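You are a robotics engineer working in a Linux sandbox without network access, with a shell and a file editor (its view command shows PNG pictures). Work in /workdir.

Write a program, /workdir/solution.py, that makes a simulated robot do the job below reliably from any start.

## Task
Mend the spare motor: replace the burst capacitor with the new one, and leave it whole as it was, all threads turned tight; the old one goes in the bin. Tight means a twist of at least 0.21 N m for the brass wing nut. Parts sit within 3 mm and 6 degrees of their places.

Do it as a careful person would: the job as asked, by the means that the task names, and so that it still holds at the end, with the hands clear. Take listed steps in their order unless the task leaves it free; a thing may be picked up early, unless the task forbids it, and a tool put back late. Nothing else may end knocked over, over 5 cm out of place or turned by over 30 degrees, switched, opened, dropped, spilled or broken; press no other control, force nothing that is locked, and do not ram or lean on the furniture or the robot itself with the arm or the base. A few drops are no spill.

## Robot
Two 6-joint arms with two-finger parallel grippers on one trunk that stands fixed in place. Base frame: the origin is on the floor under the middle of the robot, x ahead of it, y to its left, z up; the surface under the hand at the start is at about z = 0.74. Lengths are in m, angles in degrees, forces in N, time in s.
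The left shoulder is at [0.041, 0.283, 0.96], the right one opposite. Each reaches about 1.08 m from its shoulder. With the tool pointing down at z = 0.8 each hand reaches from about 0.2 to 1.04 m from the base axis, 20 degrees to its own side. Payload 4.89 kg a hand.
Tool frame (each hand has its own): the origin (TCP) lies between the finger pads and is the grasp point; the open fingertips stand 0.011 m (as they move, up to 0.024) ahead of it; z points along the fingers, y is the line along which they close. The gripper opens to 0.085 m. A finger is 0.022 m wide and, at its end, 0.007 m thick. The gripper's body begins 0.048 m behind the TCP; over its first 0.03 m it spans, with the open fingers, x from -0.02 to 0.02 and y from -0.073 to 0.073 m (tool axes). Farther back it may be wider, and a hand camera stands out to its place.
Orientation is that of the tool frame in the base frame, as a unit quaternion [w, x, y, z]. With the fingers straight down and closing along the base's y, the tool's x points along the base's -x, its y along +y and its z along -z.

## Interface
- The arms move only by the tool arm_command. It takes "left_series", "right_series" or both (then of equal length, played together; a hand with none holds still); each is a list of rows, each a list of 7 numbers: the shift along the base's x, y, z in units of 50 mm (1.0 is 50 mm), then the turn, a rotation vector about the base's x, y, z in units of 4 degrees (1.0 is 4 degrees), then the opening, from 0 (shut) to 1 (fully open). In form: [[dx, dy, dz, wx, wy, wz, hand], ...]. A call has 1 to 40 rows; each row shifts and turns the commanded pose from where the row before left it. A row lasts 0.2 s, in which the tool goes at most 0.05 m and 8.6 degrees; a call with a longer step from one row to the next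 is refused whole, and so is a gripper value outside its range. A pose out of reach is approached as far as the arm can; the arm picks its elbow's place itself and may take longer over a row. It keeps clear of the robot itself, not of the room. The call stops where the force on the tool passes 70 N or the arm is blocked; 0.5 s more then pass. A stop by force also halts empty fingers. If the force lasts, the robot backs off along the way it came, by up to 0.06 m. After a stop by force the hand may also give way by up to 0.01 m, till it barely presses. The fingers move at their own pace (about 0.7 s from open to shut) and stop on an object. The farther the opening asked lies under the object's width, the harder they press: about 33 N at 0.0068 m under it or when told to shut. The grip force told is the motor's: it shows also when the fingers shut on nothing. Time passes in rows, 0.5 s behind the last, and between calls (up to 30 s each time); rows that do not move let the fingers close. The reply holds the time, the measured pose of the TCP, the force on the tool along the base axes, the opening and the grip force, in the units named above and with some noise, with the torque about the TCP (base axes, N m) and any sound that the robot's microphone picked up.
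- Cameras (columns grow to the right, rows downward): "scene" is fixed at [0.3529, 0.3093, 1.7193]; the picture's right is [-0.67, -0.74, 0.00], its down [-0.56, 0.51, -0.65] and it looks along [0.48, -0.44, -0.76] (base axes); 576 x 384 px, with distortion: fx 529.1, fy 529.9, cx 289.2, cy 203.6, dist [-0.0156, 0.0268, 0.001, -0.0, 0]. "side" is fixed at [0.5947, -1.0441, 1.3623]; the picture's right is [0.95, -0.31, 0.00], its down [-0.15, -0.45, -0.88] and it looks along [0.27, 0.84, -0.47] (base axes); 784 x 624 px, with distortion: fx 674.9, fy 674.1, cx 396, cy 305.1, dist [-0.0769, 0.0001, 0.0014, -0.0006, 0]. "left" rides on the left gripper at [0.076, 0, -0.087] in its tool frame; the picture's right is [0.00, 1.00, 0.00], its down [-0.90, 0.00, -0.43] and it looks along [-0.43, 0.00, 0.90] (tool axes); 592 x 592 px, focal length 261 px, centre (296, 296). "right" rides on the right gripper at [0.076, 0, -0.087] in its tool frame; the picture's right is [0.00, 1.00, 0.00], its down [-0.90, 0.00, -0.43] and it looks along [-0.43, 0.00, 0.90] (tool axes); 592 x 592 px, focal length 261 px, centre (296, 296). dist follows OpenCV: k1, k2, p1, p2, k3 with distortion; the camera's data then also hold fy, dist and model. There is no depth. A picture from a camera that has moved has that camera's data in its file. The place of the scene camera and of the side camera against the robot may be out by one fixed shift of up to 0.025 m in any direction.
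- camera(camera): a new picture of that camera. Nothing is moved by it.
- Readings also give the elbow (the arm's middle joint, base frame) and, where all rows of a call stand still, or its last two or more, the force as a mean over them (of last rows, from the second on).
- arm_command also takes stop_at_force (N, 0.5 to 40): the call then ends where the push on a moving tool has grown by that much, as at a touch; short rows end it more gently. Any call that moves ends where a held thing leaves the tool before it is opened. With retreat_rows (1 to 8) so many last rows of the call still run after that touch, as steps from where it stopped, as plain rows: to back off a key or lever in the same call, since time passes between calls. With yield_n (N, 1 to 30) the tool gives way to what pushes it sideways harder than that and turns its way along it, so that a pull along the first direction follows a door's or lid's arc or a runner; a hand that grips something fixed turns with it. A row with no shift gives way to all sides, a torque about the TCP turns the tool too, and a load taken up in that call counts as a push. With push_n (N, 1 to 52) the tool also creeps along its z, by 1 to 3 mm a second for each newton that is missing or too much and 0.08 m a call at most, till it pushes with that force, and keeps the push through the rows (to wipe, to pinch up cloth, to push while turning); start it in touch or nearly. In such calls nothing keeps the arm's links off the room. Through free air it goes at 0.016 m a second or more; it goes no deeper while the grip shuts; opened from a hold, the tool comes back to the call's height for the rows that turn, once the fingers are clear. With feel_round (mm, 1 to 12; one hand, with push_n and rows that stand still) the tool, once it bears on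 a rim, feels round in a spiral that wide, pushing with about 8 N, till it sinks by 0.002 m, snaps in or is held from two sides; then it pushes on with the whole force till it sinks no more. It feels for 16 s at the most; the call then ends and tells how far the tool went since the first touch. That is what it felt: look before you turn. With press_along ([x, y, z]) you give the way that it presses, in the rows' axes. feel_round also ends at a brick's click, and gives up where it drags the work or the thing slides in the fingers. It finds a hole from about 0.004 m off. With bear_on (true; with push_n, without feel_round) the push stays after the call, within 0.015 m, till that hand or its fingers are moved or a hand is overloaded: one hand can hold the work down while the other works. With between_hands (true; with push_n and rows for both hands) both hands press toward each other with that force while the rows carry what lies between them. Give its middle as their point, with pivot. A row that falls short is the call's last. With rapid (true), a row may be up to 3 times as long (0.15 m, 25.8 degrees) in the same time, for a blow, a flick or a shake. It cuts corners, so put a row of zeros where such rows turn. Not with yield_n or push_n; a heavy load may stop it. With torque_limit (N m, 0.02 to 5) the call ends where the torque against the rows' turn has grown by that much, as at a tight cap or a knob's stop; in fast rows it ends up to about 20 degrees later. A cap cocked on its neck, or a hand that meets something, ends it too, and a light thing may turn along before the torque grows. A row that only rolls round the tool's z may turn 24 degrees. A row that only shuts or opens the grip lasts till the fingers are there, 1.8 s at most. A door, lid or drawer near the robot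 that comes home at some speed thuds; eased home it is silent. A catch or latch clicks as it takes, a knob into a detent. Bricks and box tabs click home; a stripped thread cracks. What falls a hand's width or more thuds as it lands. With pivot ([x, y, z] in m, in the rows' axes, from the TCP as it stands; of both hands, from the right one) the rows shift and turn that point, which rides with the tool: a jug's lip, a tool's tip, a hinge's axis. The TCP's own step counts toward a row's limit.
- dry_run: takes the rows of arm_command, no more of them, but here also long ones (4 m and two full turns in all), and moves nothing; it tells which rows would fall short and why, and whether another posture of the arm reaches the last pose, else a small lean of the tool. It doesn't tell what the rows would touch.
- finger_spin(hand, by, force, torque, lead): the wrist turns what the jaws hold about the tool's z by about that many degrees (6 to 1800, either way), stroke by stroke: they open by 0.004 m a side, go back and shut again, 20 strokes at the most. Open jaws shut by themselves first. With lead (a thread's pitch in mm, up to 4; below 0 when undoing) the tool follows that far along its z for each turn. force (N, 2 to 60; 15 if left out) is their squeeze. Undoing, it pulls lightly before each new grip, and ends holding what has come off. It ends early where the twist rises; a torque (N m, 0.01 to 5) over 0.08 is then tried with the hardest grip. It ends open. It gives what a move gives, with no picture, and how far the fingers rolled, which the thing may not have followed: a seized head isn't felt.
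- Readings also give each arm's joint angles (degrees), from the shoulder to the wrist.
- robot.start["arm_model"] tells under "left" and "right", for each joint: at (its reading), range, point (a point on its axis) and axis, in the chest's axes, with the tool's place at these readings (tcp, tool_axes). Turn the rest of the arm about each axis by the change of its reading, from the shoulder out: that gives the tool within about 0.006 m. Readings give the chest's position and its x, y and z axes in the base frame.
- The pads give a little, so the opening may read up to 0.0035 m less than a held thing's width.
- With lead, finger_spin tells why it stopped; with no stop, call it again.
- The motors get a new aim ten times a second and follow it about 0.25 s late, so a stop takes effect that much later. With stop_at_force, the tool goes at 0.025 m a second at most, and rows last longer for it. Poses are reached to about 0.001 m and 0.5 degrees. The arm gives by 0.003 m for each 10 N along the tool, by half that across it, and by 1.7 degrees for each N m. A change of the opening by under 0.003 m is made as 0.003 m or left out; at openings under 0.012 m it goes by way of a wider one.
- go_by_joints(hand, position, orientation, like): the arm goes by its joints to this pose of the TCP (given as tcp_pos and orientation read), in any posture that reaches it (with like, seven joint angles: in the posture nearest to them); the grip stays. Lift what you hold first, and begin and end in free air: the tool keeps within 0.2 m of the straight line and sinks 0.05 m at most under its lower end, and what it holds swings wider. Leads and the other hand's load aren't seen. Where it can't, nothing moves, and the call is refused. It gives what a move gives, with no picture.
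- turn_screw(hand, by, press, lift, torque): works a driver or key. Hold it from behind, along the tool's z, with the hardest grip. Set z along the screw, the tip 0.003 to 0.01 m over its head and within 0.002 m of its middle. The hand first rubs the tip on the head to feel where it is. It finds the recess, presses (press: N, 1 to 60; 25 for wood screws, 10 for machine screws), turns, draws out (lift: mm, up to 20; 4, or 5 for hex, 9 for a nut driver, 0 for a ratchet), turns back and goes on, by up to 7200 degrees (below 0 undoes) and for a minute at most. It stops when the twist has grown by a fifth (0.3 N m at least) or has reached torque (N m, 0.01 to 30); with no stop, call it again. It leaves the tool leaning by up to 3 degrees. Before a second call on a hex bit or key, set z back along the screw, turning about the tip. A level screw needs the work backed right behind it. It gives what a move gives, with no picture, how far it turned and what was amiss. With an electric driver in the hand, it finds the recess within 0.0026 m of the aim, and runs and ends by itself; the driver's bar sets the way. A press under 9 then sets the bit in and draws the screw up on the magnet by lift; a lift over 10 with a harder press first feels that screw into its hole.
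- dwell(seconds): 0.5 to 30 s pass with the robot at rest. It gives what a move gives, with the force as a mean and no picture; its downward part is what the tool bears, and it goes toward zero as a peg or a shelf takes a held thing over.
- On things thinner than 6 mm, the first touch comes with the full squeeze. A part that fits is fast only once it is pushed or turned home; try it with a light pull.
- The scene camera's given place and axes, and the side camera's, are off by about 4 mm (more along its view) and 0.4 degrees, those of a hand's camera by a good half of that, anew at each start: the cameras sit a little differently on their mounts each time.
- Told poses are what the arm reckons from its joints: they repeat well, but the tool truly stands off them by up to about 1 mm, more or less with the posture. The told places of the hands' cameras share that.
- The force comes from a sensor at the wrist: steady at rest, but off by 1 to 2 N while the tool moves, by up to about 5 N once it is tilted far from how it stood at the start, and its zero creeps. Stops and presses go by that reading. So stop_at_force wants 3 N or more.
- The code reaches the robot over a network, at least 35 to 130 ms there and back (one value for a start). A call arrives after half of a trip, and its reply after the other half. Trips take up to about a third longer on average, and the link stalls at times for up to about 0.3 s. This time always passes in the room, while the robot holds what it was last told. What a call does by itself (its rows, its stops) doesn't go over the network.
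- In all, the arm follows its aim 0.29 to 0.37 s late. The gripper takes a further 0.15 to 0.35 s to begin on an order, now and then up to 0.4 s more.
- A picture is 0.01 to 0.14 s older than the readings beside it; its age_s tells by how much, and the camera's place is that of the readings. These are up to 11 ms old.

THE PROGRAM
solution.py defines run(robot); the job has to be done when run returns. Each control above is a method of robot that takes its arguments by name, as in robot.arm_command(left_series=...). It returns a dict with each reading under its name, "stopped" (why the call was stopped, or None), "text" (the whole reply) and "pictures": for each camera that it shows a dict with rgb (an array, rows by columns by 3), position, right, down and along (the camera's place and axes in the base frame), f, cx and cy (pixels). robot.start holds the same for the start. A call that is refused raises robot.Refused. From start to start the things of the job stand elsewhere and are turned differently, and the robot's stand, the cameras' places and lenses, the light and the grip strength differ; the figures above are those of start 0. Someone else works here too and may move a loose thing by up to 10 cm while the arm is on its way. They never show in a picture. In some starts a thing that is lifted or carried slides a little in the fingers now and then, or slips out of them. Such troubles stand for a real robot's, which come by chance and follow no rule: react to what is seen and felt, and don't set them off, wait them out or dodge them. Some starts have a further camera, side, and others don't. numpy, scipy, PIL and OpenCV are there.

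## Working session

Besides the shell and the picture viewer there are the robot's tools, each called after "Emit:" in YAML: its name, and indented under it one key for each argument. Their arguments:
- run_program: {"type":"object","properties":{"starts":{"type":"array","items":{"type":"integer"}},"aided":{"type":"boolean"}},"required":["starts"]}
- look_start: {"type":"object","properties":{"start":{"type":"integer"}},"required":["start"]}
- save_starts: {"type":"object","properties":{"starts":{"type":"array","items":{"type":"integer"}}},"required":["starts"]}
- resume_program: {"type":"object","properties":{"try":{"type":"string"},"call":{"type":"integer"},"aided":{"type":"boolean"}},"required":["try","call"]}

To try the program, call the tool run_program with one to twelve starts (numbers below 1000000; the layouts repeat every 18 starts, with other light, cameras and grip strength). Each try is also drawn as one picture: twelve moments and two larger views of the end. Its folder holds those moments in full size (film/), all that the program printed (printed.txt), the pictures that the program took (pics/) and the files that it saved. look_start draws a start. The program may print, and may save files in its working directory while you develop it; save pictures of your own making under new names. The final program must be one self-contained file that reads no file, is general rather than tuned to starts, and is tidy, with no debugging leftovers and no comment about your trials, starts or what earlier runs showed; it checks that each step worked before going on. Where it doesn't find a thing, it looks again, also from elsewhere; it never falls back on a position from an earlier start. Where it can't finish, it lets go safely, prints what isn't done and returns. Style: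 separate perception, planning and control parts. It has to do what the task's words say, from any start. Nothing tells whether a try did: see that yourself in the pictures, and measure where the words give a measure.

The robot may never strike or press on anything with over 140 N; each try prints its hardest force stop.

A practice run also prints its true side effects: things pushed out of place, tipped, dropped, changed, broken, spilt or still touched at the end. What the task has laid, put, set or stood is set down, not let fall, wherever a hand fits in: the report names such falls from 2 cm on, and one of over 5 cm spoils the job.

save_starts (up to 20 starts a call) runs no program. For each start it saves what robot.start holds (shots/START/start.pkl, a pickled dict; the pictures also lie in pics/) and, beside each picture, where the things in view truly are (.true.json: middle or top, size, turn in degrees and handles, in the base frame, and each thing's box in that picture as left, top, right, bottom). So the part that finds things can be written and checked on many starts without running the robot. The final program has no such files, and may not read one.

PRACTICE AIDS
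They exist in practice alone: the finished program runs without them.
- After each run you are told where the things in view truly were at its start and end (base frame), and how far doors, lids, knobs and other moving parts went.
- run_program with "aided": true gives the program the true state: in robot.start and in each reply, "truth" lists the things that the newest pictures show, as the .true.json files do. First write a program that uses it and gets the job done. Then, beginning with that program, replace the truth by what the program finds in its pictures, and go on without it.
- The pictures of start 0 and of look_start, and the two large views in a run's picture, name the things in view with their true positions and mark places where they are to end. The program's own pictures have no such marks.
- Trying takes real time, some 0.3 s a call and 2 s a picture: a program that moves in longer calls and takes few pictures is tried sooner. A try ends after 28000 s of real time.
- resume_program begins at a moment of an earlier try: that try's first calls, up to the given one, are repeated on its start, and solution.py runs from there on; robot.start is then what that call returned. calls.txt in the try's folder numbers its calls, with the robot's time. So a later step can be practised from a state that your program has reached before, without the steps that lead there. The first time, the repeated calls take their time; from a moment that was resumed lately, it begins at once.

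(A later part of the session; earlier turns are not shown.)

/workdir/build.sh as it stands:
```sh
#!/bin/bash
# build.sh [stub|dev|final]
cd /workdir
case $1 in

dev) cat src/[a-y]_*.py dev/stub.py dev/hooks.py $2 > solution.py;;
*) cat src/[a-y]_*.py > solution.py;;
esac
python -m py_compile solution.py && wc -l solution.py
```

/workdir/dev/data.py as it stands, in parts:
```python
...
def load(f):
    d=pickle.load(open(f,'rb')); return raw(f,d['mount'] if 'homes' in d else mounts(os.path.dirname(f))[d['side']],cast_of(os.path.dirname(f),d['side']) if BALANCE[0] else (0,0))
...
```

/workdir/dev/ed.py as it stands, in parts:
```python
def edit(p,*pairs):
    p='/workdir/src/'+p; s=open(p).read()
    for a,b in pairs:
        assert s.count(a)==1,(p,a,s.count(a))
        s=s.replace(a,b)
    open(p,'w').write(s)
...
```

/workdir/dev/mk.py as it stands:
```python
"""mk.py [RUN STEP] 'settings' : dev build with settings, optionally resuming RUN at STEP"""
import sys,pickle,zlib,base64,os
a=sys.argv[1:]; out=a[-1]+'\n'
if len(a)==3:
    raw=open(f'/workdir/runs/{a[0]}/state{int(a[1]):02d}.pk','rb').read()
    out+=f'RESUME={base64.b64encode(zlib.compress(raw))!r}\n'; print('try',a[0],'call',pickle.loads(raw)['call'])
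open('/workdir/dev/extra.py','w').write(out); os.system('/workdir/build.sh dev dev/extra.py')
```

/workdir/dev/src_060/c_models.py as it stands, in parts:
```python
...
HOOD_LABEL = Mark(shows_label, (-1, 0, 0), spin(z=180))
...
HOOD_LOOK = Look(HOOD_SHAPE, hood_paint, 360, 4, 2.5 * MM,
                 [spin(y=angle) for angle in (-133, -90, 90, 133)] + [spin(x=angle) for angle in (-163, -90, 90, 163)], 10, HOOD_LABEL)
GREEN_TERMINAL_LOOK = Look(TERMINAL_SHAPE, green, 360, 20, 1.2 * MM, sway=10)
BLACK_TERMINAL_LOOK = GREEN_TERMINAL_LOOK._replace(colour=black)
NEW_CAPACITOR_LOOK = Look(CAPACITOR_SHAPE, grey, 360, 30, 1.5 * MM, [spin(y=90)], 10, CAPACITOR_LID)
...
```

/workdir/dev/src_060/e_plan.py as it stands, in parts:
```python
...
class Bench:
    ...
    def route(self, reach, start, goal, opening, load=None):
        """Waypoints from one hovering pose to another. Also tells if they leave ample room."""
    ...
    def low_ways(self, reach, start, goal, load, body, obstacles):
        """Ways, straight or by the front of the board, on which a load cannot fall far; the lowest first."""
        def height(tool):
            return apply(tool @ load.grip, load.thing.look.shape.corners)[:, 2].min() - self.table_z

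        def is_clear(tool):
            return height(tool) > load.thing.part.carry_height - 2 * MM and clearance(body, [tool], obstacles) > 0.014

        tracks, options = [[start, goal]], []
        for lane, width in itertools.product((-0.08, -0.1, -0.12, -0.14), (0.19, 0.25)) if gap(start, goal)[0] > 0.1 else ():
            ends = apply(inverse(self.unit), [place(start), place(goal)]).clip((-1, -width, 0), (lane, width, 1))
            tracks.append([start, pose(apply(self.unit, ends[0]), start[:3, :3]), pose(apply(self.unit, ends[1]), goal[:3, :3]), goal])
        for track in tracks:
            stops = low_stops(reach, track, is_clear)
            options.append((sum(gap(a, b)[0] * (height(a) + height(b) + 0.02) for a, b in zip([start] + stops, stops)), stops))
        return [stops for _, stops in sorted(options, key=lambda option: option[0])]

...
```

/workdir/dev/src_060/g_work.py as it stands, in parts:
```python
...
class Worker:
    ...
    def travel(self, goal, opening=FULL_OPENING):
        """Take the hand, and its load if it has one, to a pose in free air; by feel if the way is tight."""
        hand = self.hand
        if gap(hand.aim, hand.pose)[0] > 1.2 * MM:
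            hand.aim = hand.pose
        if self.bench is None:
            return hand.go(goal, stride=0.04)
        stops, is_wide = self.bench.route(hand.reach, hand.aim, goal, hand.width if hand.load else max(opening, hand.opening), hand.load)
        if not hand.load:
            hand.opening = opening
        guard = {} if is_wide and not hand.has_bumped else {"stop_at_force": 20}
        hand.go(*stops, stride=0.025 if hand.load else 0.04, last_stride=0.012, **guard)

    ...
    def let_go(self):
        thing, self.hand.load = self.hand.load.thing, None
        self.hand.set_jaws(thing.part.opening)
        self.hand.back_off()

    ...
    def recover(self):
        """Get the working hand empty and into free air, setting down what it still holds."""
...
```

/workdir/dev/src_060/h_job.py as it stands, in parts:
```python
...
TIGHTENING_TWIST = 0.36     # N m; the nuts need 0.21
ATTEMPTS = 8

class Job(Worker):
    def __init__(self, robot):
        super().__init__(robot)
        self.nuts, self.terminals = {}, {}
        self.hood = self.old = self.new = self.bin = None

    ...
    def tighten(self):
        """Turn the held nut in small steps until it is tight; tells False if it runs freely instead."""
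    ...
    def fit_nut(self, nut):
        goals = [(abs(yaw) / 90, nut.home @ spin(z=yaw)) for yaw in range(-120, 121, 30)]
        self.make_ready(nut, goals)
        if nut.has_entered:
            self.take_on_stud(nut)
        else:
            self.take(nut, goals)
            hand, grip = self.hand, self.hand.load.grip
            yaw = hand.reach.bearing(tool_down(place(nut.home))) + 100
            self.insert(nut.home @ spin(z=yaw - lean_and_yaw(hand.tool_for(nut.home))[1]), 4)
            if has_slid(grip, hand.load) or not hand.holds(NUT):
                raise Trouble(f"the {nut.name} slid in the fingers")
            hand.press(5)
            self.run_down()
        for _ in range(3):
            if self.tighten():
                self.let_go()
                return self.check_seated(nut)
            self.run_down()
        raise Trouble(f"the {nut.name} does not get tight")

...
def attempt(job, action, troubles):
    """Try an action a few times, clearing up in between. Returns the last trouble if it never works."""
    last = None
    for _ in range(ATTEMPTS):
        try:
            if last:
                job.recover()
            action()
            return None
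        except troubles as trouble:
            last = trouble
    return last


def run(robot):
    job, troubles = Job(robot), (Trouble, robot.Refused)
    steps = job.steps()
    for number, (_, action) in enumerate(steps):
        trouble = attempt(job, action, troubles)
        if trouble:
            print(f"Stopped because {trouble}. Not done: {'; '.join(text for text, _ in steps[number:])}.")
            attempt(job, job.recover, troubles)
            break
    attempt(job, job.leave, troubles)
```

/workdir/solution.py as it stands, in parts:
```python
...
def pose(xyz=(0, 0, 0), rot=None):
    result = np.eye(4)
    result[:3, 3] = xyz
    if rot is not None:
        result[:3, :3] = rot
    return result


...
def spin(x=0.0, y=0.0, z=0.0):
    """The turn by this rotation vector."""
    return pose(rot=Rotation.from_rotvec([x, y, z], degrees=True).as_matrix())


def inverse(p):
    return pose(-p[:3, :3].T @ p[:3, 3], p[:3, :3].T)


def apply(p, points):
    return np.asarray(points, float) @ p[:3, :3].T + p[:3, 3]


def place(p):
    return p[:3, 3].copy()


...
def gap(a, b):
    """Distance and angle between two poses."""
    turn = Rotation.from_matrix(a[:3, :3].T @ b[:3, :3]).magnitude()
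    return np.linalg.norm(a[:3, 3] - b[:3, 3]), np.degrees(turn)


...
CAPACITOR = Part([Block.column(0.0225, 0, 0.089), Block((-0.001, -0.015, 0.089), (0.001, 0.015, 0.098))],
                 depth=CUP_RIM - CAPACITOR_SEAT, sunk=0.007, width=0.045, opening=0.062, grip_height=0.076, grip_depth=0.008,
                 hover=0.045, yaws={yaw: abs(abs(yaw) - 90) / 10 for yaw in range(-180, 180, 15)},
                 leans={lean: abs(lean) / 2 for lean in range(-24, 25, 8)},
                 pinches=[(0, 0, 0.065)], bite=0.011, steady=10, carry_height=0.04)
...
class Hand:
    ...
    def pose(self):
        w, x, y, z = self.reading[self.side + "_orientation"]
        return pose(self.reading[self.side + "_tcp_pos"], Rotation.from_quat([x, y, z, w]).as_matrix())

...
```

```bash
cd /workdir && cat src/d_find.py
```

```text
# ======================================================================================
# Perception: finding things
# ======================================================================================

def find_mount(view):
    """How the camera really sits on the hand, from where the open fingers show; None if unclear."""
    offsets = grid((6 * MM, 6 * MM, 8 * MM), 0.8 * MM) @ view.tool[:3, :3].T
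    scores = edge_match(OPEN_PADS, [view], view.tool, offsets, 1.2, masked=False)
    guess = shift(*offsets[np.argmax(scores)]) @ view.tool
    found, share = fit_edges(OPEN_PADS, [view], guess, (2 * MM,) * 3 + (0.25,) * 3, view.camera, masked=False)
    return inverse(found) @ view.camera if share > 0.55 else None


def find_cast(view):
    """How far a picture of the brown floor and table is off in red and in blue."""
    tone = np.median([view.red[view.clear > 0], view.blue[view.clear > 0]], axis=1)
    return np.clip(tone - BROWN, -0.15, 0.15)


def middle_of(look):
    return (look.shape.corners.min(0) + look.shape.corners.max(0)) / 2 * (0, 0, 1)


def resting(look, turn, point):
    """The pose of a part that is turned so and rests with its middle over this point."""
    over = apply(turn, middle_of(look))
    return shift(point[0] - over[0], point[1] - over[1], point[2] - apply(turn, look.shape.corners)[:, 2].min()) @ turn


def turned(look, where, turns):
    """Poses turned about the part's middle by each of these rotation vectors."""
    pivot = shift(*apply(where, middle_of(look)))
    return [pivot @ spin(*turn) @ inverse(pivot) @ where for turn in turns]


def turned_about(look, where, span):
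    """Poses turned about the vertical, by up to span either way."""
    count = int(min(span, look.period / 2 - 1e-6) / look.turn)
    return turned(look, where, [(0, 0, k * look.turn) for k in range(-count, count + 1)])


def best_of(results):
    """The best of some (pose, score) pairs."""
    return max([(None, 0.0), *results], key=lambda result: result[1])


def likely_places(look, views, guesses, spans, count):
    """The shifts, within these spans, that take the guesses to patches of the part's colour."""
    step = 2 * look.step
    offsets = grid((*spans, 0), step)
    match = np.max([colour_match(look.shape, look.colour, views, where, offsets)
                    for where in guesses[::len(guesses) // 6 + 1]], 0).reshape(2 * round(spans[0] / step) + 1, -1)
    size = np.ptp(look.shape.corners[:, :2], axis=0).mean()
    peaks = (cv2.GaussianBlur(match, (0, 0), 0.08 * size / step) - cv2.GaussianBlur(match, (0, 0), 0.6 * size / step)).ravel()
    places = []
    while len(places) < count and peaks.max() > 0.08:
        places.append(offsets[np.argmax(peaks)])
        peaks[np.linalg.norm(offsets - places[-1], axis=1) < 0.6 * size] = 0
    return places


def search(look, views, guesses, offsets, slack, axes=None, coarse=1.0):
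    """The pose that suits the pictures best, from among the guesses and these shifts of them, and its score.

    slack is for fit_edges, about the part's middle and in the base axes, or else in those given.
    """
    shape, core = look.shape, apply(guesses[0], look.shape.core) + offsets.mean(0)
    views = [view for view in views if view.shows(view.project(core)).mean() > 0.3]
    if not views:
        return None, 0.0
    pixels_per_step = max(look.step * view.focal / np.linalg.norm(view.eye - core.mean(0)) for view in views)
    blur = coarse * (1.2 if pixels_per_step < 2.4 else 2.0)
    colours = np.array([colour_match(shape, look.colour, views, where, offsets) for where in guesses])
    ranked = []
    for k in np.argsort(-colours.max(1))[:120]:
        likely = colours[k] >= 0.7 * colours.max()
        if likely.any():
            scores = edge_match(shape, views, guesses[k], offsets[likely], blur) * colours[k][likely]
            ranked.append((scores.max(), k, shift(*offsets[likely][np.argmax(scores)]) @ guesses[k]))
    results = []
    for _, _, start in sorted(ranked, reverse=True)[:5]:
        where, share = fit_edges(shape, views, start, slack, pose(apply(start, middle_of(look)), axes), 1.5 * blur)
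        results.append((where, share * colour_match(shape, look.colour, views, where, np.zeros((1, 3)))[0]))
    return best_of(results)


def search_level(look, views, guesses, spans, slack, wanted=lambda where: True):
    """As search, for guesses that may be shifted sideways within these spans; wanted may rule out poses."""
    near = 8 * look.step
    places = likely_places(look, views, guesses, spans, 6) if max(spans) > near else []
    around = grid((*np.minimum(spans, near), 0), look.step)
    results = [search(look, views, guesses, around + offset, slack) for offset in [np.zeros(3), *places]]
    return best_of((where, score) for where, score in results if score and wanted(where))


def turned_to_key(views, capacitor):
    """The capacitor's pose, turned about its axis to where its dark key rib and its tabs show.

    Also tells by how much that is likelier than the opposite way round.
    """
    tabs = CAPACITOR_SHAPE.solids[2:]
    rib = np.array([(-0.0248, 0, z) for z in np.linspace(0.007, 0.023, 5)])
    options = np.array([capacitor @ spin(z=yaw) for yaw in np.arange(0, 360, 2.0)])
    votes = np.zeros(len(options))
    for view in views:
        eyes = [apply(inverse(where), view.eye) for where in options]
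        pixels = view.project(np.array([apply(where, rib) for where in options]))
        facing = np.array([-(eye[0] + 0.0225) / np.hypot(eye[0] + 0.0225, eye[1]) for eye in eyes])
        level = sample(view.level, pixels)
        darker = np.minimum(np.roll(level, 9, 0), np.roll(level, -9, 0)) - level
        votes += np.clip(2 * facing, 0, 1) * (np.clip(darker / 0.25 - 0.7, -0.7, 2) * view.shows(pixels)).mean(1)
        for k, (where, eye) in enumerate(zip(options, eyes)):
            pixels, normals = edge_pixels(view, np.vstack([tab.edges_from(eye) for tab in tabs]), where)
            votes[k] += 2 * (edge_strength(view.contrast(pixels, normals, 0.7), 0.7) * view.shows(pixels)).mean()
    best = np.argmax(votes)
    return options[best], votes[best] - np.roll(votes, len(votes) // 2 - best + 2)[:5].max()


def is_clean(view, capacitor):
    """Whether a capacitor plainly has no rust round its collar, which may be at either end if it lies."""
    tones = []
    for ring in (circle(0.0225, z) for z in ((0.072, 0.016) if tilt(capacitor) > 65 else (0.072,))):
        sight, pixels = apply(inverse(capacitor), view.eye) - ring, view.project(apply(capacitor, ring))
        shown = ((sight * ring)[:, :2].sum(1) > 0.005 * np.linalg.norm(sight, axis=1)) & (view.shows(pixels) > 0.9)
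        tones.append(np.median(sample(view.red - view.blue, pixels)[shown]) if shown.any() else np.inf)
    return max(tones) < 0.28


def turned_to_mark(look, view, where):
    """A part's pose, turned about to where its mark shows, from a picture of that side or the opposite one."""
    near, far = sorted((where, where @ look.mark.flip), key=lambda option: -apply(inverse(option), view.eye) @ look.mark.normal)
    return near if look.mark.shows(view, near) else far


def find_unit(views):
    """The unit's pose, from its hood, anywhere in front of the robot; None if it does not show."""
    guesses = turned_about(HOOD_LOOK, shift(0.75, 0, TABLE_HEIGHT + HOOD_SEAT), 60)
    hood, score = search_level(HOOD_LOOK, views, guesses, (0.3, 0.6), (5 * MM, 5 * MM, 5 * MM, 0, 0, 3))
    return raised(hood, -HOOD_SEAT) if score > 0.37 else None


def adjusted(thing, views, span, turn, rise=0.0):
    """A thing's pose, if it is still within a small span, turn and rise of where it was; else None."""
    look = thing.look
    offsets = grid((span, span, rise), look.step)
    slack = (2 * MM, 2 * MM, rise / 2, 0, 0, min(turn / 2, 4))
    where, score = search(look, views, turned_about(look, thing.pose, turn), offsets, slack)
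    return where if score > 0.27 else None


def on_its_seat(thing, views):
    """The pose and score of a thing that sits on its seat, all the way down or not."""
    look, depth = thing.look, thing.part.depth
    offsets = grid((look.step, look.step, depth / 2), look.step) + (0, 0, depth / 2)
    guesses = turned_about(look, thing.home, 180 if thing.part is NUT else 0)
    return search(look, views, guesses, offsets, (MM, MM, 2 * MM, 0, 0, 4 if thing.part is NUT else 1))


def attitudes(thing, fallen):
    """The ways in which a loose thing may be turned: as it is set down, or after a fall."""
    look = thing.look
    if thing.part is TERMINAL:
        yaws, rolls, pitches = ((range(-60, 61, 20), range(-90, 91, 18), range(-90, 55, 18)) if fallen
                                else ((0, -20, 20), (0, -15, 15), range(-60, 31, 15)))
        return [spin(z=heading(thing.pose) + yaw) @ spin(roll, pitch)
                for yaw in yaws for roll in rolls for pitch in pitches if np.hypot(roll, pitch) <= 100]
    if not fallen:
        return turned_about(look, np.eye(4), 180)
    return [spin(z=yaw) @ turn for turn in look.falls for yaw in np.arange(0, 360, min(1.5 * look.turn, 8))]


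def find_loose(thing, views, bench, centre, spans, fallen=False):
    """The pose and score of a thing that rests on the table or another level surface, about that centre."""
    look = thing.look
    sway = look.sway if fallen or thing.astray or thing.part is TERMINAL else 0
    slack = (3 * MM, 3 * MM, 0.7 * MM if sway else 0.3 * MM, sway, sway, 5)
    turns = attitudes(thing, fallen)
    results = []
    for level in bench.levels(thing, centre, spans) if turns else ():
        guesses = [resting(look, turn, (*centre[:2], level)) for turn in turns]
        results.append(search_level(look, views, guesses, spans, slack, lambda where: bench.can_rest(thing, where, level)))
    return best_of(results)


def find_leaning(capacitor, views, bench, centre, spans):
    """The pose and score of a capacitor that leans on something, at any angle."""
    look, slack = capacitor.look, (5 * MM, 5 * MM, 5 * MM, 10, 10, 10)
    guesses = [shift(*centre[:2], bench.table_z + 0.06) @ spin(z=yaw) @ spin(y=lean) @ shift(*-middle_of(look))
               for lean in range(12, 91, 12) for yaw in np.linspace(0, 360, round(30 * np.sin(np.radians(lean))), False)]
    places = likely_places(look, views, guesses, spans, 4) if max(spans) > 0.03 else [np.zeros(3)]
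    results = [search(look, views, guesses, grid((0.025, 0.025, 0.035), 5 * MM) + offset, slack, coarse=1.7) for offset in places]
    return best_of((where, score) for where, score in results if score and bench.has_room(capacitor, where))


def find_aslant(thing, views, bench, centre, spans, seated):
    """The pose and score of a thing that has caught on the board's edge, or about the pose seated on its seat."""
    look, slack = thing.look, (5 * MM, 5 * MM, 5 * MM, 10, 10, 5)
    results = [find_leaning(thing, views, bench, centre, spans)] if thing.part is CAPACITOR else []
    roughs = [seated, best_of(results)[0]]
    for fall in [np.eye(4), *look.falls]:
        guesses = [resting(look, spin(z=yaw) @ fall, (*centre[:2], bench.table_z + BOARD_TOP / 2)) for yaw in range(0, 360, 6)]
        roughs.append(search_level(look, views, guesses, spans, slack, lambda where: bench.has_room(thing, where))[0])
    for rough in (rough for rough in roughs if rough is not None):
        guesses = turned(look, rough, grid((16, 16, 8), 8))
        results.append(search(look, views, guesses, grid((4 * look.step,) * 3, 2 * look.step), slack))
    where, score = best_of(results)
    if thing.part is CAPACITOR and where is not None and tilt(where) > 30:
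        end_on = max(views, key=lambda view: abs((apply(inverse(where), view.eye) - middle_of(look))[2]))
        where = turned_to_mark(look, end_on, where)
    return where, score


def find(thing, views, bench, centre, spans):
    """The pose and score of a thing within these spans of the centre; the pose is None if it does not show there."""
    results, seated = [find_loose(thing, views, bench, centre, spans)], None
    if bench.seat_is_open(thing) and (np.abs(place(thing.home) - centre)[:2] < np.add(spans, 0.02)).all():
        results.append(on_its_seat(thing, views))
        seated = results[-1][0]
    if thing.astray or best_of(results)[1] < 0.45:
        where, score = find_loose(thing, views, bench, centre, spans, fallen=True)
        results.append((where, score - 0.03))
    if thing.astray and thing.part in (HOOD, CAPACITOR) and best_of(results)[1] < 0.52:
        where, score = find_aslant(thing, views, bench, centre, spans, seated)
        results.append((where, score - 0.03))
    return best_of((where, score) for where, score in results if score > 0.3)


def held(load, view):
    """How a load lies in the fingers now. It can sink between the pads, and a tall one shows a swing."""
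    look, part, axes = load.thing.look, load.thing.part, view.tool[:3, :3]
    guesses = turned_about(look, view.tool @ load.grip, 24 if part is NUT else 0)
    swing, roll = 12 if part in (HOOD, CAPACITOR) else 0, 0 if part is TERMINAL else 3
    where, score = search(look, [view], guesses, np.zeros((1, 3)), (0.15 * MM, 0.1 * MM, 0.3 * MM, 0, 0, roll), axes)
    pads = view.tool @ shift(z=part.grip_depth)
    swings = [pads @ spin(y=angle) @ inverse(pads) @ guess for angle in range(-swing, swing + 1, 2) for guess in guesses]
    sinks = np.outer(np.arange(-2, 15) * MM, axes @ (-axes[2] * (1, 0, 1)))
    slid, slid_score = search(look, [view], swings, sinks, (0.15 * MM, 0.1 * MM, MM, 0, swing / 12, roll), axes)
    if slid_score > 1.15 * score + 0.03:
        where, score = slid, slid_score
    return inverse(view.tool) @ where if score > 0.22 else load.grip


class FreeTable:
    """A map of the bare table top around the unit, up to the table's front edge.

    back is the foot of whatever stands behind it on the right.
    """

    CELL = 5 * MM

    def __init__(self, views, unit):
        self.corner = unit @ shift(-0.35, -0.6)
        rows, columns = np.mgrid[:100, :240]
        points = apply(self.corner, np.dstack([rows, columns, 0 * rows]) * self.CELL)
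        before_board = (rows >= 44) & (rows < 58) & (np.abs(columns - 120) < 80)
        wood, steps, seen = (np.zeros(rows.shape) for _ in range(3))
        for view in views:
            pixels = view.project(points)
            shown = view.shows(pixels) > 0.9
            if shown[before_board].mean() > 0.2:
                tone = np.dstack([cv2.medianBlur(sample(image, pixels), 3) for image in (view.red, view.blue, view.level)])
                wood += shown & (np.abs(tone - np.median(tone[before_board & shown], axis=0)) < (0.06, 0.07, 0.7)).all(-1)
                both = shown & np.roll(shown, 2, 0)
                steps += both * (np.abs(tone - np.roll(tone, 2, 0)).clip(0, (0.03, 0.03, 0.2)) @ (2, 2, 1))
                seen += both
        steps /= np.maximum(seen, 1)
        lines = [row + slope * (columns[0] - 120) for row in range(3, 52) for slope in np.arange(-0.6, 0.6, 0.005)]
        front = max(lines, key=lambda line: steps[np.rint(line).clip(0, 99).astype(int), columns[0]].mean())
        bare = np.pad((wood > 0) & (rows > front - 1), 1)
        self.distance = cv2.distanceTransform(bare.astype(np.uint8), cv2.DIST_L2, 5)[1:-1, 1:-1] * self.CELL
        self.back = self.corner @ shift(x=np.median((rows * (self.distance > 0))[:, 20:76].max(0)) * self.CELL, y=0.1)

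    def room(self, points):
        """How far the points keep from the border of the bare table, at the least."""
        cells = apply(inverse(self.corner), points)[:, 1::-1] / self.CELL
        return float(sample(self.distance, cells).min()) - self.CELL
```

```bash
cd /workdir && cat src/b_fit.py; awk 'length>130{print FILENAME": "FNR": "length}' src/*.py; cat dev/ed.py; ls runs | tail -5; ls runs/060* | head -30
```

```text
# ======================================================================================
# Perception: pictures, shapes, and fitting the one to the other
# ======================================================================================

CAMERA_MOUNT = pose((0.0756, 0, -0.087)) @ spin(y=-25.5) @ spin(z=90)


def finger_tip(opening):
    """How far the fingertips stand ahead of the TCP; they draw back as the jaws open."""
    return np.interp(opening, [0, 0.02, 0.04, 0.06, 0.085], [0.024, 0.0237, 0.022, 0.0185, 0.011])


def corners(low, high):
    return np.array(list(itertools.product(*zip(low, high))), float)


def sample(image, pixels):
    """The image's values at an array of pixel positions."""
    flat = np.clip(pixels, -9, 9999).astype(np.float32).reshape(-1, 2)
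    width = int(np.sqrt(len(flat))) + 1
    rows = np.zeros((width * width, 2), np.float32)
    rows[:len(flat)] = flat
    values = cv2.remap(image, rows.reshape(width, width, 2), None, cv2.INTER_LINEAR, borderMode=cv2.BORDER_REPLICATE)
    return values.reshape((-1,) + image.shape[2:])[:len(flat)].reshape(pixels.shape[:-1] + image.shape[2:])


class View:
    """A hand camera's picture, with the poses that the hand and the camera had, and its colour cast taken out."""

    def __init__(self, picture, tool, mount, opening, cast):
        self.rgb = np.ascontiguousarray(np.asarray(picture["rgb"])[:, :, :3])
        self.focal = picture["f"]
        self.centre = np.array([picture["cx"], picture["cy"]]) - 0.5
        self.size = np.array(self.rgb.shape[1::-1])
        self.tool, self.camera, self.opening = tool, tool @ mount, opening
        self.eye = place(self.camera)
        self.clear = np.pad(np.ones(self.size[::-1] - 4, np.float32), 2)
        self._mask_gripper()
        red, self.level, blue = cv2.split(np.log(cv2.GaussianBlur(self.rgb.astype(np.float32), (0, 0), 0.6) + 8))
        self.red, self.blue = red - self.level - float(cast[0]), blue - self.level - float(cast[1])
        self._maps = {}

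    def project(self, points):
        local = (np.asarray(points) - self.eye) @ self.camera[:3, :3]
        return local[..., :2] / np.maximum(local[..., 2:], 0.005) * self.focal + self.centre

    def shows(self, pixels):
        """1 where a pixel lies in the picture and is not masked, else 0."""
        return sample(self.clear, pixels)

    def likeness(self, pixels, colour):
        """From 0 to 1, how well the picture has that colour there."""
        if colour not in self._maps:
            self._maps[colour] = np.clip(0.5 + colour(self.red, self.blue, self.level) / 0.12, 0, 1)
        return sample(self._maps[colour], pixels)

    def contrast(self, pixels, normals, blur):
        """The squared colour gradient across the given direction, less that along it."""
        if blur not in self._maps:
            smooth = cv2.GaussianBlur(np.log(self.rgb.astype(np.float32) + 25), (0, 0), blur)
            du, dv = (cv2.Scharr(smooth, cv2.CV_32F, *d) / 32 for d in ((1, 0), (0, 1)))
            self._maps[blur] = np.dstack([(du * du - dv * dv).mean(2), 2 * (du * dv).mean(2)])
        tensor = sample(self._maps[blur], pixels)
        nu, nv = normals[..., 0], normals[..., 1]
        return np.maximum(tensor[..., 0] * (nu * nu - nv * nv) + tensor[..., 1] * 2 * nu * nv, 0)

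    def mask(self, points):
        """Leave out what is hidden by a convex body with these corners."""
        pixels = np.clip(self.project(points), -2000, 2000)
        cv2.fillConvexPoly(self.clear, cv2.convexHull(np.rint(pixels).astype(np.int32)), 0)

    def _mask_gripper(self):
        half, tip = self.opening / 2, finger_tip(self.opening)
        blocks = [corners((-0.02, -0.038, -0.085), (0.036, 0.038, -0.058))]
        for side in (-1, 1):
            pad = corners((-0.0115, side * (half - 0.0003), tip - 0.038), (0.0115, side * (half + 0.008), tip))
            back = corners((-0.008, side * (half + 0.007), tip - 0.038), (0.008, side * (half + 0.015), tip - 0.004))
            joint = corners((-0.006, side * half, tip - 0.05), (0.02, side * (half + 0.03), tip - 0.036))
            root = corners((-0.006, side * 0.02, -0.085), (0.02, side * 0.075, -0.062))
            blocks += [pad, back, np.vstack([joint, root])]
        for block in blocks:
            self.mask(apply(self.tool, block))


def line(a, b, step):
    """Edge points between two ends: rows of a point and a direction."""
    a, b = np.array(a, float), np.array(b, float)
    length = np.linalg.norm(b - a)
    count = max(round(length / step), 1)
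    along = (np.arange(count)[:, None] + 0.5) / count
    return np.hstack([a + along * (b - a), np.tile((b - a) / length, (count, 1))])


def circle(radius, z, x=0.0, y=0.0, sides=32):
    angle = np.linspace(0, 2 * np.pi, sides, endpoint=False)
    return np.c_[x + radius * np.cos(angle), y + radius * np.sin(angle), np.full(sides, z)]


def lathe(*profile, **options):
    """The corners of a round body, from (radius, height) pairs."""
    return np.vstack([circle(radius, z, **options) for radius, z in profile])


def bevelled(low, high, bevel):
    """The corners of a box whose edges are cut off."""
    return np.vstack([corners(low + inset, high - inset) for inset in bevel * (1 - np.eye(3))])


def loop(points):
    return list(zip(points, np.roll(points, -1, 0)))


class Solid:
    """A convex body, given by its corners."""

    def __init__(self, points, step):
        hull = ConvexHull(points)
        self.planes = np.unique(hull.equations.round(7), axis=0)
        rows = []
        for face, neighbours in enumerate(hull.neighbors):
            for k, other in enumerate(neighbours):
                normals = hull.equations[[face, other], :3]
                if face < other and normals[0] @ normals[1] < 0.9999:
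                    edge = line(*hull.points[np.delete(hull.simplices[face], k)], step)
                    rows.append(np.hstack([edge, np.tile(normals.ravel(), (len(edge), 1))]))
        self.edges, self.first, self.second = np.split(np.vstack(rows), [6, 9], axis=1)
        self.sharp = (self.first * self.second).sum(1) < 0.5

    def edges_from(self, eye):
        """Its outline and the sharp edges that face the eye."""
        first, second = (((eye - self.edges[:, :3]) * normal).sum(1) > 0 for normal in (self.first, self.second))
        return self.edges[(first != second) | (first & self.sharp)]

    def hides(self, points, eye):
        outside = points @ self.planes[:, :3].T + self.planes[:, 3] + 0.1 * MM
        nearing = -(eye - points) @ self.planes[:, :3].T
        cuts = outside / np.where(np.abs(nearing) < 1e-12, 1e-12, nearing)
        return np.where(nearing >= 0, cuts, 0).max(1).clip(0) < np.where(nearing < 0, cuts, 1).min(1)


class Shape:
    """How a part looks: convex solids, lines drawn on them, and points that show its colour.

    All sizes are given in mm; step is the spacing of the points along the edges.
    """

    def __init__(self, solids, marks=(), core=(), step=1.5):
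        self.solids = [Solid(np.array(points) * MM, step * MM) for points in solids]
        self.corners = np.vstack([np.zeros((0, 3)), *solids]) * MM
        self.marks = np.vstack([np.zeros((0, 6))] + [line(*np.array(ends) * MM, step * MM) for ends in marks])
        self.core = np.array(core, float).reshape(-1, 3) * MM

    def edges_from(self, eye):
        edges = np.vstack([self.marks] + [solid.edges_from(eye) for solid in self.solids])
        for solid in self.solids:
            edges = edges[~solid.hides(edges[:, :3], eye)]
        return edges


def edge_pixels(view, edges, where):
    """Pixels and unit normals of edge points, for one pose or a stack of poses."""
    axes = np.swapaxes(where[..., :3, :3], -1, -2)
    points = edges[:, :3] @ axes + where[..., None, :3, 3]
    pixels = view.project(points)
    along = view.project(points + 0.1 * MM * edges[:, 3:] @ axes) - pixels
    along /= np.linalg.norm(along, axis=-1, keepdims=True) + 1e-9
    return pixels, np.stack([-along[..., 1], along[..., 0]], -1)


def edge_strength(contrast, blur):
    """From 0 on a plain surface to 1 on a clear edge."""
    return contrast / (contrast + (0.045 / (blur + 0.4)) ** 2)


def nearest_edges(view, pixels, normals, spread, blur=0.7):
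    """For each of a shape's edge points: how far across it the picture's edge lies, and how surely."""
    offsets = np.arange(-np.ceil(2 * spread) - 1, np.ceil(2 * spread) + 1.1, 0.5)
    contrast = view.contrast(pixels[:, None] + offsets[:, None] * normals[:, None], normals[:, None], blur)
    before, here, after = np.sqrt(contrast[:, :-2]), np.sqrt(contrast[:, 1:-1]), np.sqrt(contrast[:, 2:])
    peak = (here >= before) & (here > after)
    across = offsets[1:-1] + peak * 0.25 * (after - before) / np.maximum(2 * here - before - after, 1e-9)
    weight = peak * edge_strength(contrast[:, 1:-1], blur) * np.exp(-0.5 * (across / spread) ** 2)
    total = weight.sum(1)
    return (weight * across).sum(1) / (total + 1e-9), np.minimum(total, 1)


def fit_edges(shape, views, guess, slack, frame=None, reach=2.0, masked=True):
    """Pull a pose onto the pictures' edges. Returns it, and the share of the edges that were found.

    slack is how far it is expected to be off along and about the axes of the frame (its own, if
    none is given), and reach how many pixels that makes.
    """
    frame = guess if frame is None else frame
    slack = np.array(slack, float)
    free = np.flatnonzero(slack)

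    def moved(change):
        return frame @ shift(*change[:3]) @ spin(*change[3:]) @ inverse(frame) @ guess

    change, found = np.zeros(6), 0.0
    for spread in [*np.geomspace(reach, 0.8, 7), 0.8, 0.8]:
        where = moved(change)
        probes = np.array([moved(change + 0.01 * slack * (np.arange(6) == k)) for k in free])
        normal, right = np.eye(len(free)), -change[free] / slack[free]
        hits = []
        for view in views:
            edges = shape.edges_from(apply(inverse(where), view.eye))
            if masked:
                edges = edges[view.shows(edge_pixels(view, edges, where)[0]) > 0.9]
            if len(edges) < 5:
                continue
            pixels, normals = edge_pixels(view, edges, where)
            miss, trust = nearest_edges(view, pixels, normals, spread)
            slopes = 100 * ((edge_pixels(view, edges, probes)[0] - pixels) * normals).sum(-1)
            normal += (slopes * trust) @ slopes.T
            right += (slopes * trust) @ miss
            hits.append(trust)
        if not hits:
            return guess, 0.0
        change[free] += np.linalg.solve(normal, right) * slack[free]
        found = float(np.concatenate(hits).mean())
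    return moved(change), found


def grid(spans, step):
    """Offsets in three directions, up to these spans."""
    axes = [np.arange(-round(span / step), round(span / step) + 1) * step for span in spans]
    return np.stack(np.meshgrid(*axes, indexing="ij"), -1).reshape(-1, 3)


def edge_match(shape, views, where, offsets, blur, masked=True):
    """How well the shape lies on the pictures' edges, shifted by each of the offsets."""
    middle = shift(*offsets.mean(0)) @ where
    total, count, whole = np.zeros(len(offsets)), np.zeros(len(offsets)), 0
    for view in views:
        edges = shape.edges_from(apply(inverse(middle), view.eye))
        edges = edges[::len(edges) // 120 + 1]
        normals = edge_pixels(view, edges, middle)[1]
        pixels = view.project(apply(where, edges[:, :3]) + offsets[:, None])
        shown = view.shows(pixels) if masked else np.ones(pixels.shape[:2])
        total += (edge_strength(view.contrast(pixels, normals, blur), blur / 3) * shown).sum(1)
        count += shown.sum(1)
        whole = max(whole, len(edges))
    return total / (count + 0.1 * whole + 1)


def colour_match(shape, colour, views, where, offsets):
    """How much of the shape has the colour in the pictures, shifted by each of the offsets."""
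    points = apply(where, shape.core) + offsets[:, None]
    total, count = np.zeros(len(offsets)), np.zeros(len(offsets))
    for view in views:
        pixels = view.project(points)
        shown = view.shows(pixels)
        total += (view.likeness(pixels, colour) * shown).sum(1)
        count += shown.sum(1)
    return total / np.maximum(count, 0.4 * len(shape.core))
src/c_models.py: 99: 135
src/e_plan.py: 277: 135
src/g_work.py: 38: 137
def edit(p,*pairs):
    p='/workdir/src/'+p; s=open(p).read()
    for a,b in pairs:
        assert s.count(a)==1,(p,a,s.count(a))
        s=s.replace(a,b)
    open(p,'w').write(s)
def cut(p,a,b,new):
    p='/workdir/src/'+p; s=open(p).read(); i=s.index(a); j=s.index(b,i) if b else len(s); open(p,'w').write(s[:i]+new+s[j:])
060_start113
060_start114
060_start115
061_start104
062_start104
runs/060_start104:
calls.txt
film
film.png
pics
printed.txt
solution.py
state13.pk

runs/060_start105:
calls.txt
film
film.png
pics
printed.txt
solution.py

runs/060_start106:
calls.txt
film
film.png
pics
printed.txt
solution.py

runs/060_start107:
calls.txt
film
film.png
pics
```

```bash
cd /workdir && python dev/mk.py 'SEED=0' && cat dev/lg.sh
```

```text
2274 solution.py
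#!/bin/bash
# lg.sh RUN PATTERN N : short log from the first match on
awk "/$2/{f=1} f" /workdir/runs/$1/log.txt | grep -v "travel p=\|run_down\|tighten p=\|unscrew" | sed -E 's/ e=\[[^]]*\]//; s/Mz=[-0-9.]+ //; s/the force on the tool changed.*/TOUCH/; s/(fit_nut|make_ready|move_aside)>//g' | cut -c1-${4:-190} | head -${3:-40}
```

Emit:
run_program:
  starts: [104,105,109,111]
  aided: true

```text
start 104: the program ran to its end; ended at 1406 s after 544 calls; force stops 0; side effects: none; picture: runs/063_start104/film.png
truly, at the start (base frame, m): new capacitor middle [0.816, -0.417, 0.789], turned 102.0 degrees; green terminal hood middle [0.805, -0.1, 0.881], turned -90.0 degrees; brass wing nut middle [0.805, -0.044, 0.9], turned -90.0 degrees; brass wing nut middle [0.805, -0.156, 0.9], turned -90.0 degrees; burst capacitor middle [0.803, -0.1, 0.813], turned -90.0 degrees; scrap tray top [0.913, 0.186, 0.744], turned -116.0 degrees
truly, at the end (base frame, m): new capacitor middle [0.803, -0.1, 0.813], turned -90.0 degrees; green terminal hood middle [0.805, -0.1, 0.881], turned -90.0 degrees; brass wing nut middle [0.805, -0.044, 0.9], turned -102.0 degrees; brass wing nut middle [0.805, -0.156, 0.9], turned -108.0 degrees; burst capacitor middle [0.912, 0.185, 0.793], turned -92.0 degrees; scrap tray top [0.913, 0.186, 0.744], turned -116.0 degrees

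start 105: the program ran to its end; ended at 1380 s after 537 calls; force stops 0; side effects: none; picture: runs/063_start105/film.png
truly, at the start (base frame, m): new capacitor middle [0.86, -0.283, 0.789], turned 135.0 degrees; green terminal hood middle [0.855, -0.05, 0.881], turned -90.0 degrees; brass wing nut middle [0.855, 0.006, 0.9], turned -90.0 degrees; brass wing nut middle [0.855, -0.106, 0.9], turned -90.0 degrees; burst capacitor middle [0.853, -0.05, 0.813], turned -90.0 degrees; scrap tray top [0.873, 0.293, 0.744], turned -67.0 degrees
truly, at the end (base frame, m): new capacitor middle [0.853, -0.05, 0.813], turned -91.0 degrees; green terminal hood middle [0.854, -0.05, 0.881], turned -90.0 degrees; brass wing nut middle [0.855, 0.006, 0.9], turned 42.0 degrees; brass wing nut middle [0.855, -0.106, 0.9], turned -102.0 degrees; burst capacitor middle [0.873, 0.292, 0.793], turned -88.0 degrees; scrap tray top [0.873, 0.293, 0.744], turned -67.0 degrees

start 109: the program ran to its end; ended at 1389 s after 535 calls; force stops 0; side effects: none; picture: runs/063_start109/film.png
truly, at the start (base frame, m): new capacitor middle [0.736, -0.424, 0.789], turned 159.0 degrees; green terminal hood middle [0.855, -0.1, 0.881], turned -90.0 degrees; brass wing nut middle [0.855, -0.044, 0.9], turned -90.0 degrees; brass wing nut middle [0.855, -0.156, 0.9], turned -90.0 degrees; burst capacitor middle [0.853, -0.1, 0.813], turned -90.0 degrees; scrap tray top [0.835, 0.188, 0.744], turned -117.0 degrees
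truly, at the end (base frame, m): new capacitor middle [0.853, -0.1, 0.813], turned -91.0 degrees; green terminal hood middle [0.855, -0.1, 0.881], turned -90.0 degrees; brass wing nut middle [0.855, -0.044, 0.9], turned -103.0 degrees; brass wing nut middle [0.855, -0.156, 0.9], turned -102.0 degrees; burst capacitor middle [0.835, 0.187, 0.793], turned -91.0 degrees; scrap tray top [0.835, 0.188, 0.744], turned -117.0 degrees

start 111: the program ran to its end; ended at 1280 s after 521 calls; force stops 0; side effects: none; picture: runs/063_start111/film.png
truly, at the start (base frame, m): new capacitor middle [0.647, -0.218, 0.789], turned 30.0 degrees; green terminal hood middle [0.755, -0.15, 0.881], turned -90.0 degrees; brass wing nut middle [0.755, -0.094, 0.9], turned -90.0 degrees; brass wing nut middle [0.755, -0.206, 0.9], turned -90.0 degrees; burst capacitor middle [0.753, -0.15, 0.813], turned -90.0 degrees; scrap tray top [0.689, 0.131, 0.744], turned -62.0 degrees
truly, at the end (base frame, m): new capacitor middle [0.753, -0.15, 0.813], turned -90.0 degrees; green terminal hood middle [0.756, -0.151, 0.881], turned -90.0 degrees; black push-on terminal middle [0.755, -0.138, 0.866], turned -90.0 degrees; brass wing nut middle [0.755, -0.094, 0.9], turned -100.0 degrees; brass wing nut middle [0.755, -0.206, 0.9], turned -106.0 degrees; burst capacitor middle [0.687, 0.133, 0.793], turned -90.0 degrees; scrap tray top [0.689, 0.131, 0.744], turned -62.0 degrees
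```

```bash
cd /workdir && sed -n 99p src/c_models.py && python - <<'EOF'
exec(open('/workdir/dev/ed.py').read())
edit('e_plan.py',
("""        tracks, options = [[start, goal]], []
        for lane, width in itertools.product((-0.08, -0.1, -0.12, -0.14), (0.19, 0.25)) if gap(start, goal)[0] > 0.1 else ():
            ends = apply(inverse(self.unit), [place(start), place(goal)]).clip((-1, -width, 0), (lane, width, 1))
            tracks.append([start, pose(apply(self.unit, ends[0]), start[:3, :3]), pose(apply(self.unit, ends[1]), goal[:3, :3]), goal])
""",
"""        tracks, options = [[start, goal]], []
        nearest = -0.08 if load.thing.part is CAPACITOR else -0.1    # it rolls, so it keeps farther from the table's edge
        lanes = np.arange(nearest, -0.15, -0.02) if gap(start, goal)[0] > 0.1 else ()
        for lane, width in itertools.product(lanes, (0.19, 0.25)):
            ends = apply(inverse(self.unit), [place(start), place(goal)]).clip((-1, -width, 0), (lane, width, 1))
            first, last = apply(self.unit, ends)
            tracks.append([start, pose(first, start[:3, :3]), pose(last, goal[:3, :3]), goal])
"""))
edit('g_work.py',
("""        stops, is_wide = self.bench.route(hand.reach, hand.aim, goal, hand.width if hand.load else max(opening, hand.opening), hand.load)
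""",
"""        widest = hand.width if hand.load else max(opening, hand.opening)
        stops, is_wide = self.bench.route(hand.reach, hand.aim, goal, widest, hand.load)
"""))
edit('c_models.py',
("""                 [spin(y=angle) for angle in (-133, -90, 90, 133)] + [spin(x=angle) for angle in (-163, -90, 90, 163)], 10, HOOD_LABEL)
""",
"""                 [spin(y=angle) for angle in (-133, -90, 90, 133)] + [spin(x=angle) for angle in (-163, -90, 90, 163)],
                 10, HOOD_LABEL)
"""))
edit('h_job.py',
("ATTEMPTS = 8","ATTEMPTS = 10"),
("        self.nuts, self.terminals = {}, {}\n","        self.nuts, self.terminals, self.twists = {}, {}, {}\n"),
("""            if self.tighten():
                self.let_go()
""","""            if self.tighten():
                self.twists[nut.name] = self.hand.twist
                self.let_go()
"""),
("""            if last:
                job.recover()
""","""            if last:
                print(f"Trying again because {last}.")
                job.recover()
"""),
("""            break
    attempt(job, job.leave, troubles)""","""            break
    else:
        print("Done:", ", ".join(f"the {name} took {twist:.2f} N m" for name, twist in job.twists.items()) + ".")
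    attempt(job, job.leave, troubles)"""))
EOF
awk 'length>130{print FILENAME": "FNR": "length}' src/*.py; python dev/mk.py 'SEED=11; DROPS={2:1,3:1,12:1,13:1}'; python -m pyflakes solution.py 2>&1 | head
```

```text
                 [spin(y=angle) for angle in (-133, -90, 90, 133)] + [spin(x=angle) for angle in (-163, -90, 90, 163)], 10, HOOD_LABEL)
2283 solution.py
python3.13: No module named pyflakes
```

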